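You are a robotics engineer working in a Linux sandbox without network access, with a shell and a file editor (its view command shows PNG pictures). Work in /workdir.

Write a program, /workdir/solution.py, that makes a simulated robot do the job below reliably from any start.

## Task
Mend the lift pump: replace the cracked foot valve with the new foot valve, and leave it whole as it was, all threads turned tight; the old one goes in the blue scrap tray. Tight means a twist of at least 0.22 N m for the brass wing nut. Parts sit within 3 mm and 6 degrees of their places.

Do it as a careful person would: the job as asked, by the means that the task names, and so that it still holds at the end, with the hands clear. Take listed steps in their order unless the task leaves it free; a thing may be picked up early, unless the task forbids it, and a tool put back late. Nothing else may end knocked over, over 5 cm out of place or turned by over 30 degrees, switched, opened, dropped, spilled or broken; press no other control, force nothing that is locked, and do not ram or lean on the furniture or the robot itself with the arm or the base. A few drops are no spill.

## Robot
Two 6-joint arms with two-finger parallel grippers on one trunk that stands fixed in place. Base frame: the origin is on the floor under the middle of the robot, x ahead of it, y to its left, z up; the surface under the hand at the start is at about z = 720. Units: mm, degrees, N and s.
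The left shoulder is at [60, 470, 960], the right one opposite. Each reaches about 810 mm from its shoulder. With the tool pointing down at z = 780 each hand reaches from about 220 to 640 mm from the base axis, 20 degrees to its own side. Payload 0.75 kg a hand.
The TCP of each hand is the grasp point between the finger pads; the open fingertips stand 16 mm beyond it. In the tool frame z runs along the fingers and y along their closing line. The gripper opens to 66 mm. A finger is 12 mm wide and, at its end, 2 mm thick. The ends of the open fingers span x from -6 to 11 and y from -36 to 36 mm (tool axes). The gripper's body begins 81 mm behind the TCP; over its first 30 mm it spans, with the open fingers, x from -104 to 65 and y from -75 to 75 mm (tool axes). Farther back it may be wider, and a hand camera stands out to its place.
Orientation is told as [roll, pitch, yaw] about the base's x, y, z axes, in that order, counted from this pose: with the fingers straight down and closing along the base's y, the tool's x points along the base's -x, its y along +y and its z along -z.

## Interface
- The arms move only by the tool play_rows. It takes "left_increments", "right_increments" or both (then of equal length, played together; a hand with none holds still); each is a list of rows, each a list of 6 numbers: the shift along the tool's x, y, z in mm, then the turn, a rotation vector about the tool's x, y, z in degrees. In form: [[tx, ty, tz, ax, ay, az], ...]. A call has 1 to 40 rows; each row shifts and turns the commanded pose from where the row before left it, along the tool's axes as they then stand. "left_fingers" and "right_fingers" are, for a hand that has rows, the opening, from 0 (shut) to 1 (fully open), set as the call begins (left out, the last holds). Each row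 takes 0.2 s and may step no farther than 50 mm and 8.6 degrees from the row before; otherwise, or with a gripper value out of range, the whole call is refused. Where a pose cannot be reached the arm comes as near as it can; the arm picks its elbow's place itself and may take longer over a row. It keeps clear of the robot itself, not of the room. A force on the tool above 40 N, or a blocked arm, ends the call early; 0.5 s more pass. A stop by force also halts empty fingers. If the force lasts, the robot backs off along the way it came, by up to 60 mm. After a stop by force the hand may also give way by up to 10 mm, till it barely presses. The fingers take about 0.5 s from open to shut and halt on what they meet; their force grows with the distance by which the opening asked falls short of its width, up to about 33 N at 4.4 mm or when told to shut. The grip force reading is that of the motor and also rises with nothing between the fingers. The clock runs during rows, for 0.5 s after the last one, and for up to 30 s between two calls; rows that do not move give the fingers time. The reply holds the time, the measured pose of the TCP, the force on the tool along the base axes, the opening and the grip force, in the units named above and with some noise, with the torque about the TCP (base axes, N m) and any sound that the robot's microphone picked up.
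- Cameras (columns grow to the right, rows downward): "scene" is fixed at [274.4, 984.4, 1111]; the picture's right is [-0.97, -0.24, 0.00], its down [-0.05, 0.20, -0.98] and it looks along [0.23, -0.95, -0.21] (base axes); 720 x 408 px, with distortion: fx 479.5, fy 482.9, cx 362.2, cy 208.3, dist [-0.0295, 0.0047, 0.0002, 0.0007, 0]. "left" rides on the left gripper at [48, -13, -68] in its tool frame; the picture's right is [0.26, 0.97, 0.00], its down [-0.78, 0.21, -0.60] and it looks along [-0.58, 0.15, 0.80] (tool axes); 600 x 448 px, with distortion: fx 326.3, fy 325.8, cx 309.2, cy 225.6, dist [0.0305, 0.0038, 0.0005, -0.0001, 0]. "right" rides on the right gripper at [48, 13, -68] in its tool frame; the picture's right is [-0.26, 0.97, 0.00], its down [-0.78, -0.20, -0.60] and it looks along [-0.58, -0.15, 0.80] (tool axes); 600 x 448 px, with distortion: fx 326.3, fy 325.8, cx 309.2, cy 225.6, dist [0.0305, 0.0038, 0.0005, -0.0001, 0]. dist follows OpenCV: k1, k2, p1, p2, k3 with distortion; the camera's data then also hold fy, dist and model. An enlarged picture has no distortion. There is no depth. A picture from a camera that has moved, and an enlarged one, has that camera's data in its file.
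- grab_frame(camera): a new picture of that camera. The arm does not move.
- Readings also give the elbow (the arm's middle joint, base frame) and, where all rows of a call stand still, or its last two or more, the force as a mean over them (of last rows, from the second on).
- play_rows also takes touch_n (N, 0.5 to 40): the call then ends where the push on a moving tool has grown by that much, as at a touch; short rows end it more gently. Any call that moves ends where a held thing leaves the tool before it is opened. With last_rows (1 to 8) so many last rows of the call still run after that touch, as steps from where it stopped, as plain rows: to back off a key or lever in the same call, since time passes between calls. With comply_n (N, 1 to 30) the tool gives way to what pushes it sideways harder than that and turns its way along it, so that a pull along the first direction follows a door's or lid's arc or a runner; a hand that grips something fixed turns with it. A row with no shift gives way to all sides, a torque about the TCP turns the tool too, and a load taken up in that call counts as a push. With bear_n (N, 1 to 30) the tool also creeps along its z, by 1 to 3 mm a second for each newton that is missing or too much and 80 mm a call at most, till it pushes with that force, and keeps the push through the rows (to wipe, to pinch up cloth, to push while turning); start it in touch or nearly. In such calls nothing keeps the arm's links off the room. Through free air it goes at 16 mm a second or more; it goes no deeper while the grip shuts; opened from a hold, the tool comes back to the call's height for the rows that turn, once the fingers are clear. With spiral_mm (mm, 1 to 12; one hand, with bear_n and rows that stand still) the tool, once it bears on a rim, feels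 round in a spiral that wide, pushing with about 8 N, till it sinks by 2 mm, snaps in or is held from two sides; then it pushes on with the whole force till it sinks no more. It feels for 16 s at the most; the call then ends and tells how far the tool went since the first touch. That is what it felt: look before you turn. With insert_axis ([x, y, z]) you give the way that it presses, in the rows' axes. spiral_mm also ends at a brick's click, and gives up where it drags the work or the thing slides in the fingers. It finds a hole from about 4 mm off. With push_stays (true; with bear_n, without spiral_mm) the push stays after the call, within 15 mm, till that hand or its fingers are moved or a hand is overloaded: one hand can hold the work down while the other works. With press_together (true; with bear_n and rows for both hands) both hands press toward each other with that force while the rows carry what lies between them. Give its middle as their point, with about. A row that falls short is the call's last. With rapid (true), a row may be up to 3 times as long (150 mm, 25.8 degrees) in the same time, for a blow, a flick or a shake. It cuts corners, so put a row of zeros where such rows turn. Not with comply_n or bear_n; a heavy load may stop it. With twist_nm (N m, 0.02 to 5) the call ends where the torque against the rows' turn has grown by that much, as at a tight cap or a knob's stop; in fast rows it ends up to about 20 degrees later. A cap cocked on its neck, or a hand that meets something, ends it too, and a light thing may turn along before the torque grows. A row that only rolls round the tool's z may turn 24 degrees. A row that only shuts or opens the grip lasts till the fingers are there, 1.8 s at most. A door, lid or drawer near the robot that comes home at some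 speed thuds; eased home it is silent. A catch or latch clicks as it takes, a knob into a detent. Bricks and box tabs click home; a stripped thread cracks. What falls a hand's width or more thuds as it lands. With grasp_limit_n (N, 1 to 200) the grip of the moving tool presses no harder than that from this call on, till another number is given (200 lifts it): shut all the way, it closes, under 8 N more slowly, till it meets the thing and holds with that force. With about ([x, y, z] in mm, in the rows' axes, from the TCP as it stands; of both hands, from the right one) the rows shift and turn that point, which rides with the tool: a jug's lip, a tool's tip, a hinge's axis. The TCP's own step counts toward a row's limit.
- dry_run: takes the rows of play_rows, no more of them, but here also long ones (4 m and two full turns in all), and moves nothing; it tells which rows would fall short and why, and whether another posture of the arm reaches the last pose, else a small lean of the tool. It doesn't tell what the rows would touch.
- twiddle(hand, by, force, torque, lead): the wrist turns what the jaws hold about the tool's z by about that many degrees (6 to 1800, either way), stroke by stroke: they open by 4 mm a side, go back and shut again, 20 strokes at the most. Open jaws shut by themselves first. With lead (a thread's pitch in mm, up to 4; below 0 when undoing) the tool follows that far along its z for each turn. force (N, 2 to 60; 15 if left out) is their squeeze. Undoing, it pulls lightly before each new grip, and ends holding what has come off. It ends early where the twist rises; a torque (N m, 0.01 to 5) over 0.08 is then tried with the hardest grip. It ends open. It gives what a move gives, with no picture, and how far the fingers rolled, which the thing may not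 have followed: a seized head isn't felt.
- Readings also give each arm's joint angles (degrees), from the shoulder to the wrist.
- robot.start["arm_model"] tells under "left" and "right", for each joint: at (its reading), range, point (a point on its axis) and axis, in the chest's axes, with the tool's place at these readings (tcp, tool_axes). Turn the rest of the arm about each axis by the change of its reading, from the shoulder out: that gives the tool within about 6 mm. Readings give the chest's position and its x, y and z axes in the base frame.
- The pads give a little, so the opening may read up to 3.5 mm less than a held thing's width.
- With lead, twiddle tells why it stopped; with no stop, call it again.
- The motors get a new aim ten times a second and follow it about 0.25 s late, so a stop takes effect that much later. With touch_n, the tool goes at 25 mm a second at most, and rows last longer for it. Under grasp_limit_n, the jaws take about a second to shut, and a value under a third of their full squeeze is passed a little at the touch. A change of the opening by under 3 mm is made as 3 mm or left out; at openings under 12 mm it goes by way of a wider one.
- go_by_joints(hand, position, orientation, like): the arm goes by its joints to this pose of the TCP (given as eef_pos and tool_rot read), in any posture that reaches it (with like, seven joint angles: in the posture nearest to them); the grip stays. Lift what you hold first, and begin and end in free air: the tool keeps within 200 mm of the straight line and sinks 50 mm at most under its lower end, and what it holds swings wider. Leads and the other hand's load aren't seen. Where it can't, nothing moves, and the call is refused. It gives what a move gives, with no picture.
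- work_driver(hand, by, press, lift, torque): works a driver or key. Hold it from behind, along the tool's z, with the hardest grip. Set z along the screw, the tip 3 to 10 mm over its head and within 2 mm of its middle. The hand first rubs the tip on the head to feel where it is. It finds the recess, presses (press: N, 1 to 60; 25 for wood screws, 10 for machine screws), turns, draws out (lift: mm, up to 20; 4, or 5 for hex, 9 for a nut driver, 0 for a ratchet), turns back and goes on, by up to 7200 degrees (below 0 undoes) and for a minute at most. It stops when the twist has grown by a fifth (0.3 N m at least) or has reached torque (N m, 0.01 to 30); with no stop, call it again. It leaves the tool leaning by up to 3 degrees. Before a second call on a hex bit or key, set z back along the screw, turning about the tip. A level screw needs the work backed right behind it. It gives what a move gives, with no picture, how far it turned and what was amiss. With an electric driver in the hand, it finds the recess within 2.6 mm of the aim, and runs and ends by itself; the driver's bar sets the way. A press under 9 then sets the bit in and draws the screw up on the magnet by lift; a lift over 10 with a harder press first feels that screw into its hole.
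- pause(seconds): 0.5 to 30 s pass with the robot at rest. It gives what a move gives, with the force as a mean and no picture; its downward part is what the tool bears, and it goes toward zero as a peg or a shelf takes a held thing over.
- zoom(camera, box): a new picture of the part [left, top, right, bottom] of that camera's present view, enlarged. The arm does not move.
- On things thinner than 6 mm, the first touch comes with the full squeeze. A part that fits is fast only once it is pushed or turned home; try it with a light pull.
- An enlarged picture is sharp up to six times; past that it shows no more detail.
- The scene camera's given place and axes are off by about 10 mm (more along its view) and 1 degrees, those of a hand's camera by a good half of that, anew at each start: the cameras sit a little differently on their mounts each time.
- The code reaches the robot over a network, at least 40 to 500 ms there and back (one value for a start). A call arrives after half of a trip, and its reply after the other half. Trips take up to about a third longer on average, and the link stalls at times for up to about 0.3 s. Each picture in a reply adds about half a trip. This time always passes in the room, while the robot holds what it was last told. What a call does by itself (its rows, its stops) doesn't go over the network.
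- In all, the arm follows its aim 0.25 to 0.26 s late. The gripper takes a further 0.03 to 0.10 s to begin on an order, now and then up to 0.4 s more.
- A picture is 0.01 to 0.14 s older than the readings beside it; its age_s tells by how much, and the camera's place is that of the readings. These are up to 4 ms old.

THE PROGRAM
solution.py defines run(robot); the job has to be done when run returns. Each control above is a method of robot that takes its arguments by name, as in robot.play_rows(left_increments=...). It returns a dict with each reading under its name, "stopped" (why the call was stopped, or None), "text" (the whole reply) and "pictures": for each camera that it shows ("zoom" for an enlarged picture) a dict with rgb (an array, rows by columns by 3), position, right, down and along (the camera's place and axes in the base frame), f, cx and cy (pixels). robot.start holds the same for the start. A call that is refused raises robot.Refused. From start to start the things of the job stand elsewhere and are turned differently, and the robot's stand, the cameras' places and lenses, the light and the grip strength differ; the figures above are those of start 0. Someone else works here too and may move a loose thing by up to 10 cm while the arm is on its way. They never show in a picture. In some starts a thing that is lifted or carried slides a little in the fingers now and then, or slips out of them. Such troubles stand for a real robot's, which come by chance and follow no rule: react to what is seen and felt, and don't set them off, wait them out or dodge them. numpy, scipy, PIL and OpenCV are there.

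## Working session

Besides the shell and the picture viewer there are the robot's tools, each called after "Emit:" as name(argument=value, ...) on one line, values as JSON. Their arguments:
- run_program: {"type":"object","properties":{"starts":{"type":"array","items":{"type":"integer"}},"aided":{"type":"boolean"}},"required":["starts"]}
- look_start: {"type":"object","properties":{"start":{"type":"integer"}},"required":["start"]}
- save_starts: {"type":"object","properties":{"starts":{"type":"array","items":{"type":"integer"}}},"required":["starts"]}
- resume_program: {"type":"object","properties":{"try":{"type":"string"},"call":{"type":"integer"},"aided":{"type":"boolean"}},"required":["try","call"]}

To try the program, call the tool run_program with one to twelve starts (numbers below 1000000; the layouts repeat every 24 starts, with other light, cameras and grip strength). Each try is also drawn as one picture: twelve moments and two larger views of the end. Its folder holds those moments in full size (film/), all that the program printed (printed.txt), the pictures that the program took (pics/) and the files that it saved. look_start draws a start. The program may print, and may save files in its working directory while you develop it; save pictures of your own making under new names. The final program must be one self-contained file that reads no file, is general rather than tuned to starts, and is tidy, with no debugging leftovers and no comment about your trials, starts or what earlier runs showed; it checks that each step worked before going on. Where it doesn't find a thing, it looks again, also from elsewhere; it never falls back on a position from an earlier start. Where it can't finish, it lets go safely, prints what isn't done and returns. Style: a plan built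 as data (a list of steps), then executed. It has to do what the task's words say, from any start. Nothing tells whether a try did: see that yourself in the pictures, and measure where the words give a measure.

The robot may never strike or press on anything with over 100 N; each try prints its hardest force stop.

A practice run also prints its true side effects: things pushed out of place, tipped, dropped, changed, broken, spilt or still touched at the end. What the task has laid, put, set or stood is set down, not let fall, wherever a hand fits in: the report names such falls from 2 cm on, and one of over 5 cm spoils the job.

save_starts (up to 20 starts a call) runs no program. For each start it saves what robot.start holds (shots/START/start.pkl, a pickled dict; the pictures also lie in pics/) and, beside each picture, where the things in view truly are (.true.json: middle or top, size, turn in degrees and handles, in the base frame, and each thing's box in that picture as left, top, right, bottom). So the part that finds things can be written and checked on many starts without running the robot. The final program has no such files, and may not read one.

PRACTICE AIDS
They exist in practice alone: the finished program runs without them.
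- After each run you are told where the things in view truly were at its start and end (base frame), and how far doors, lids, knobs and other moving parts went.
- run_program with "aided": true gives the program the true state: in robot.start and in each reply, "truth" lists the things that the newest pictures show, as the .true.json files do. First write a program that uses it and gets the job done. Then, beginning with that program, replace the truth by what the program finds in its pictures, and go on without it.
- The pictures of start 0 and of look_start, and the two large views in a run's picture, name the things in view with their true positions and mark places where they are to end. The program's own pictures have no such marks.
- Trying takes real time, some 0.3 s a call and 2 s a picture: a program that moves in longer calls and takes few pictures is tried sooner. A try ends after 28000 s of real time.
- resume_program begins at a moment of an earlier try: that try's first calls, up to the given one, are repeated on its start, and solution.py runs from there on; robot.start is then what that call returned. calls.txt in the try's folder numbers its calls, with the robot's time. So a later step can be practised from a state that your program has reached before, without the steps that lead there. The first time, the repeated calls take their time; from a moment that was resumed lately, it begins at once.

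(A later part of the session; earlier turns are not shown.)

```bash
cd /workdir && for d in runs/056_*; do echo "== $d"; cat $d/printed.txt | tail -n 8; done
```

```text
== runs/056_start1032
screw the right wing nut tight
screw the left wing nut tight
try the right wing nut again
put the knob on the plunger
press the knob home
see that the cracked valve lies in the tray
look the pump over
The pump is mended and the cracked valve lies in the tray.
== runs/056_start1033
screw the right wing nut tight
screw the left wing nut tight
try the right wing nut again
put the knob on the plunger
press the knob home
see that the cracked valve lies in the tray
look the pump over
The pump is mended and the cracked valve lies in the tray.
== runs/056_start1034
screw the right wing nut tight
screw the left wing nut tight
try the right wing nut again
put the knob on the plunger
press the knob home
see that the cracked valve lies in the tray
look the pump over
The pump is mended and the cracked valve lies in the tray.
== runs/056_start1035
screw the right wing nut tight
screw the left wing nut tight
try the right wing nut again
put the knob on the plunger
press the knob home
see that the cracked valve lies in the tray
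look the pump over
The pump is mended and the cracked valve lies in the tray.
== runs/056_start1036
screw the right wing nut tight
screw the left wing nut tight
try the right wing nut again
put the knob on the plunger
press the knob home
see that the cracked valve lies in the tray
look the pump over
The pump is mended and the cracked valve lies in the tray.
== runs/056_start1037
screw the right wing nut tight
screw the left wing nut tight
try the right wing nut again
put the knob on the plunger
press the knob home
see that the cracked valve lies in the tray
look the pump over
The pump is mended and the cracked valve lies in the tray.
== runs/056_start1038
screw the right wing nut tight
screw the left wing nut tight
try the right wing nut again
put the knob on the plunger
press the knob home
see that the cracked valve lies in the tray
look the pump over
The pump is mended and the cracked valve lies in the tray.
== runs/056_start1039
screw the left wing nut tight
  the fingers slid off the left nut
try the right wing nut again
put the knob on the plunger
press the knob home
see that the cracked valve lies in the tray
look the pump over
The pump is mended and the cracked valve lies in the tray.
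== runs/056_start1040
screw the right wing nut tight
screw the left wing nut tight
try the right wing nut again
put the knob on the plunger
press the knob home
see that the cracked valve lies in the tray
look the pump over
The pump is mended and the cracked valve lies in the tray.
== runs/056_start1041
screw the right wing nut tight
screw the left wing nut tight
try the right wing nut again
put the knob on the plunger
press the knob home
see that the cracked valve lies in the tray
look the pump over
The pump is mended and the cracked valve lies in the tray.
== runs/056_start1042
screw the right wing nut tight
screw the left wing nut tight
try the right wing nut again
put the knob on the plunger
press the knob home
see that the cracked valve lies in the tray
look the pump over
The pump is mended and the cracked valve lies in the tray.
== runs/056_start1043
screw the right wing nut tight
screw the left wing nut tight
try the right wing nut again
put the knob on the plunger
press the knob home
see that the cracked valve lies in the tray
look the pump over
The pump is mended and the cracked valve lies in the tray.
```

View /workdir/runs/056_start1039/film.png

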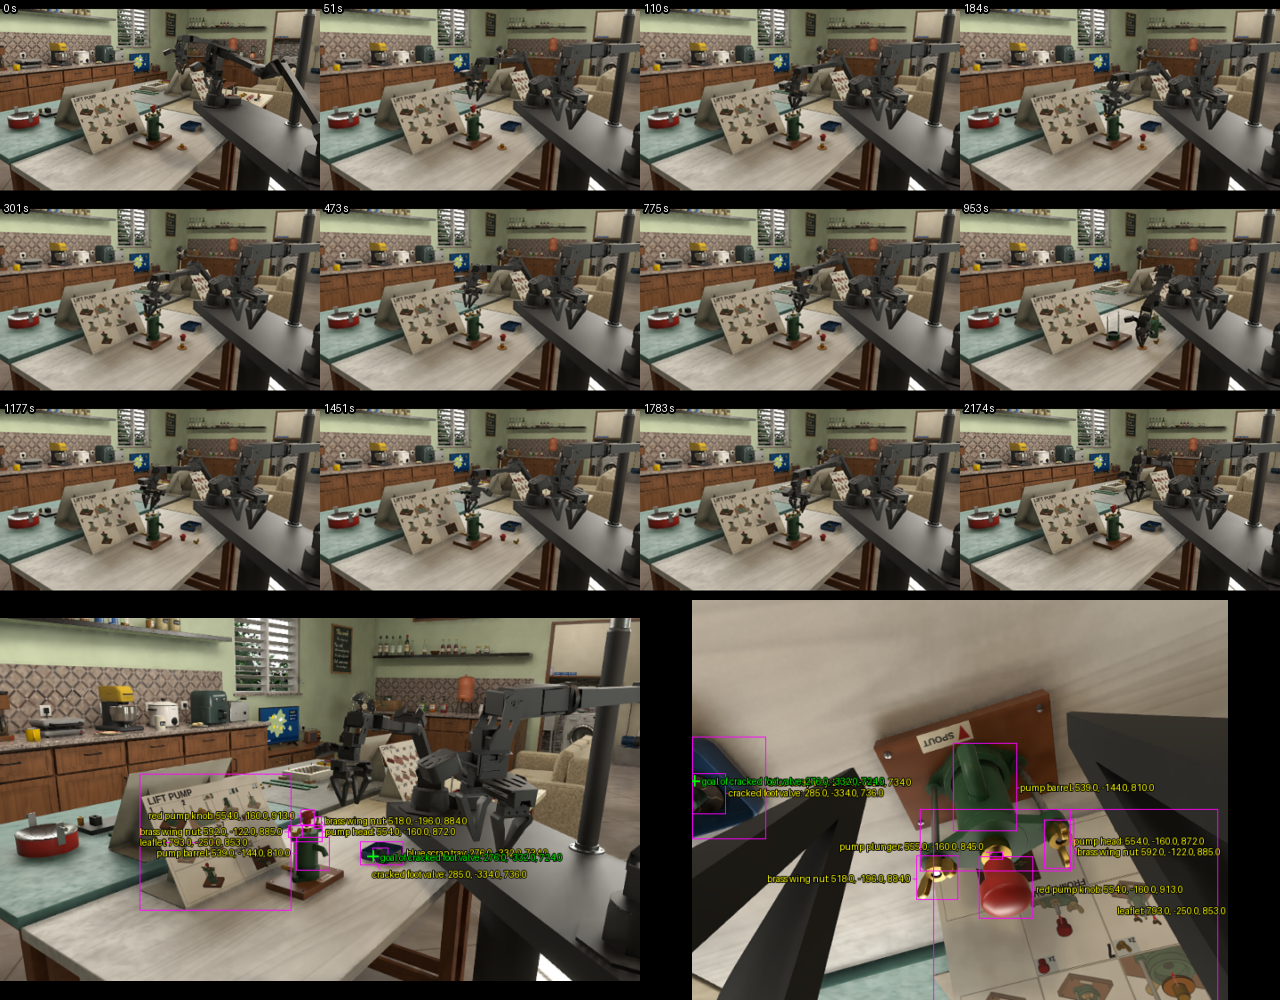

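View /workdir/runs/056_start1035/film.png

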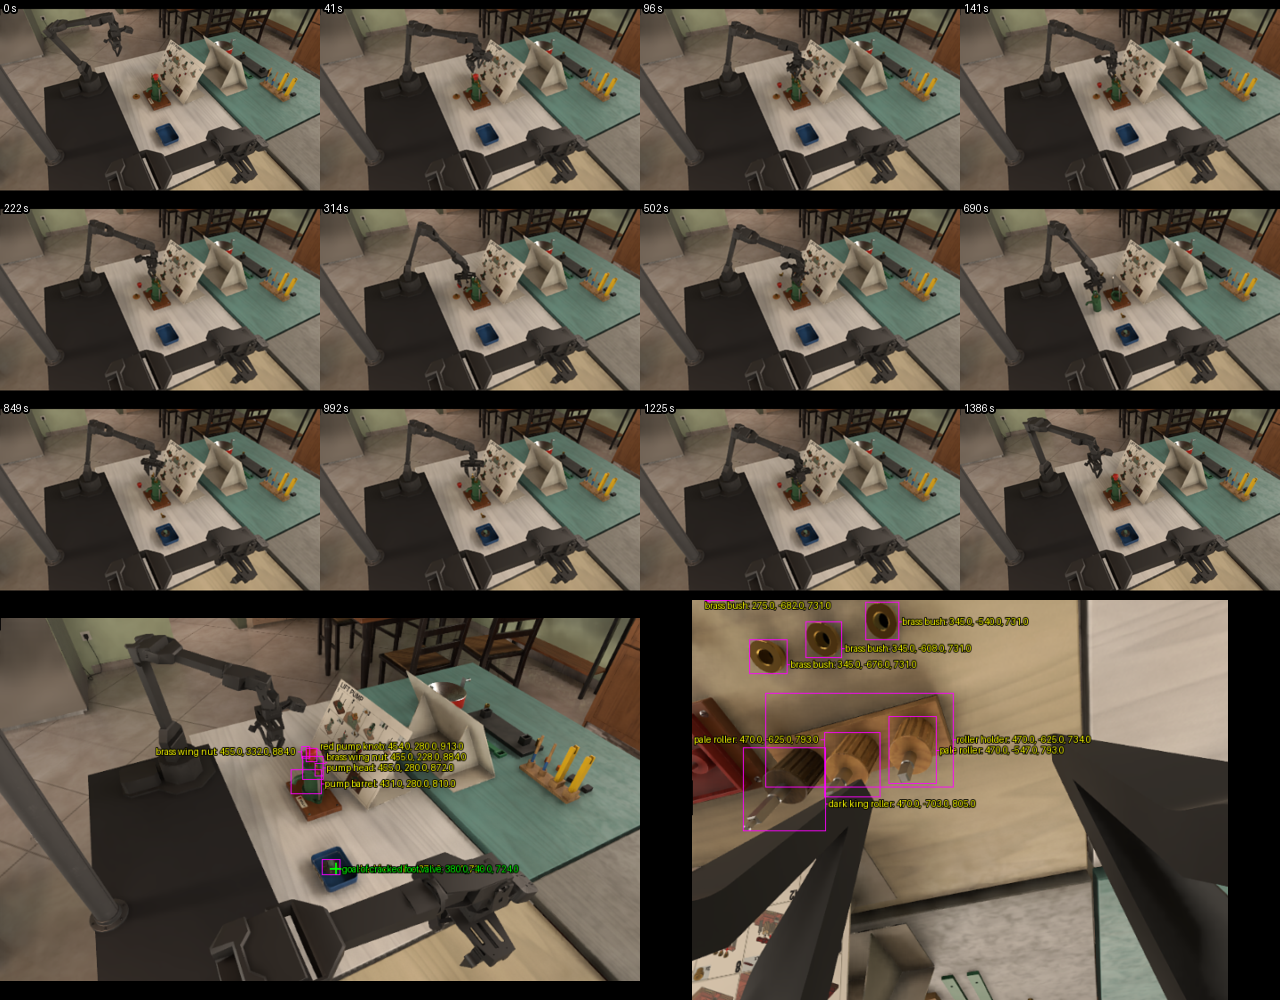

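```bash
cd /workdir && for d in runs/056_*; do cmp $d/solution.py solution.py; echo "== $d"; grep -n -B1 -A1 "^  " $d/printed.txt; done
```

```text
== runs/056_start1032
== runs/056_start1033
== runs/056_start1034
== runs/056_start1035
6-unscrew the left wing nut
7:  a part slipped out of the fingers
8-unscrew the right wing nut
== runs/056_start1036
7-unscrew the right wing nut
8:  the right nut is not in the fingers as it should be
9-lift off the barrel with its head and plunger
== runs/056_start1037
== runs/056_start1038
== runs/056_start1039
17-screw the left wing nut tight
18:  the fingers slid off the left nut
19-try the right wing nut again
== runs/056_start1040
== runs/056_start1041
== runs/056_start1042
== runs/056_start1043
```

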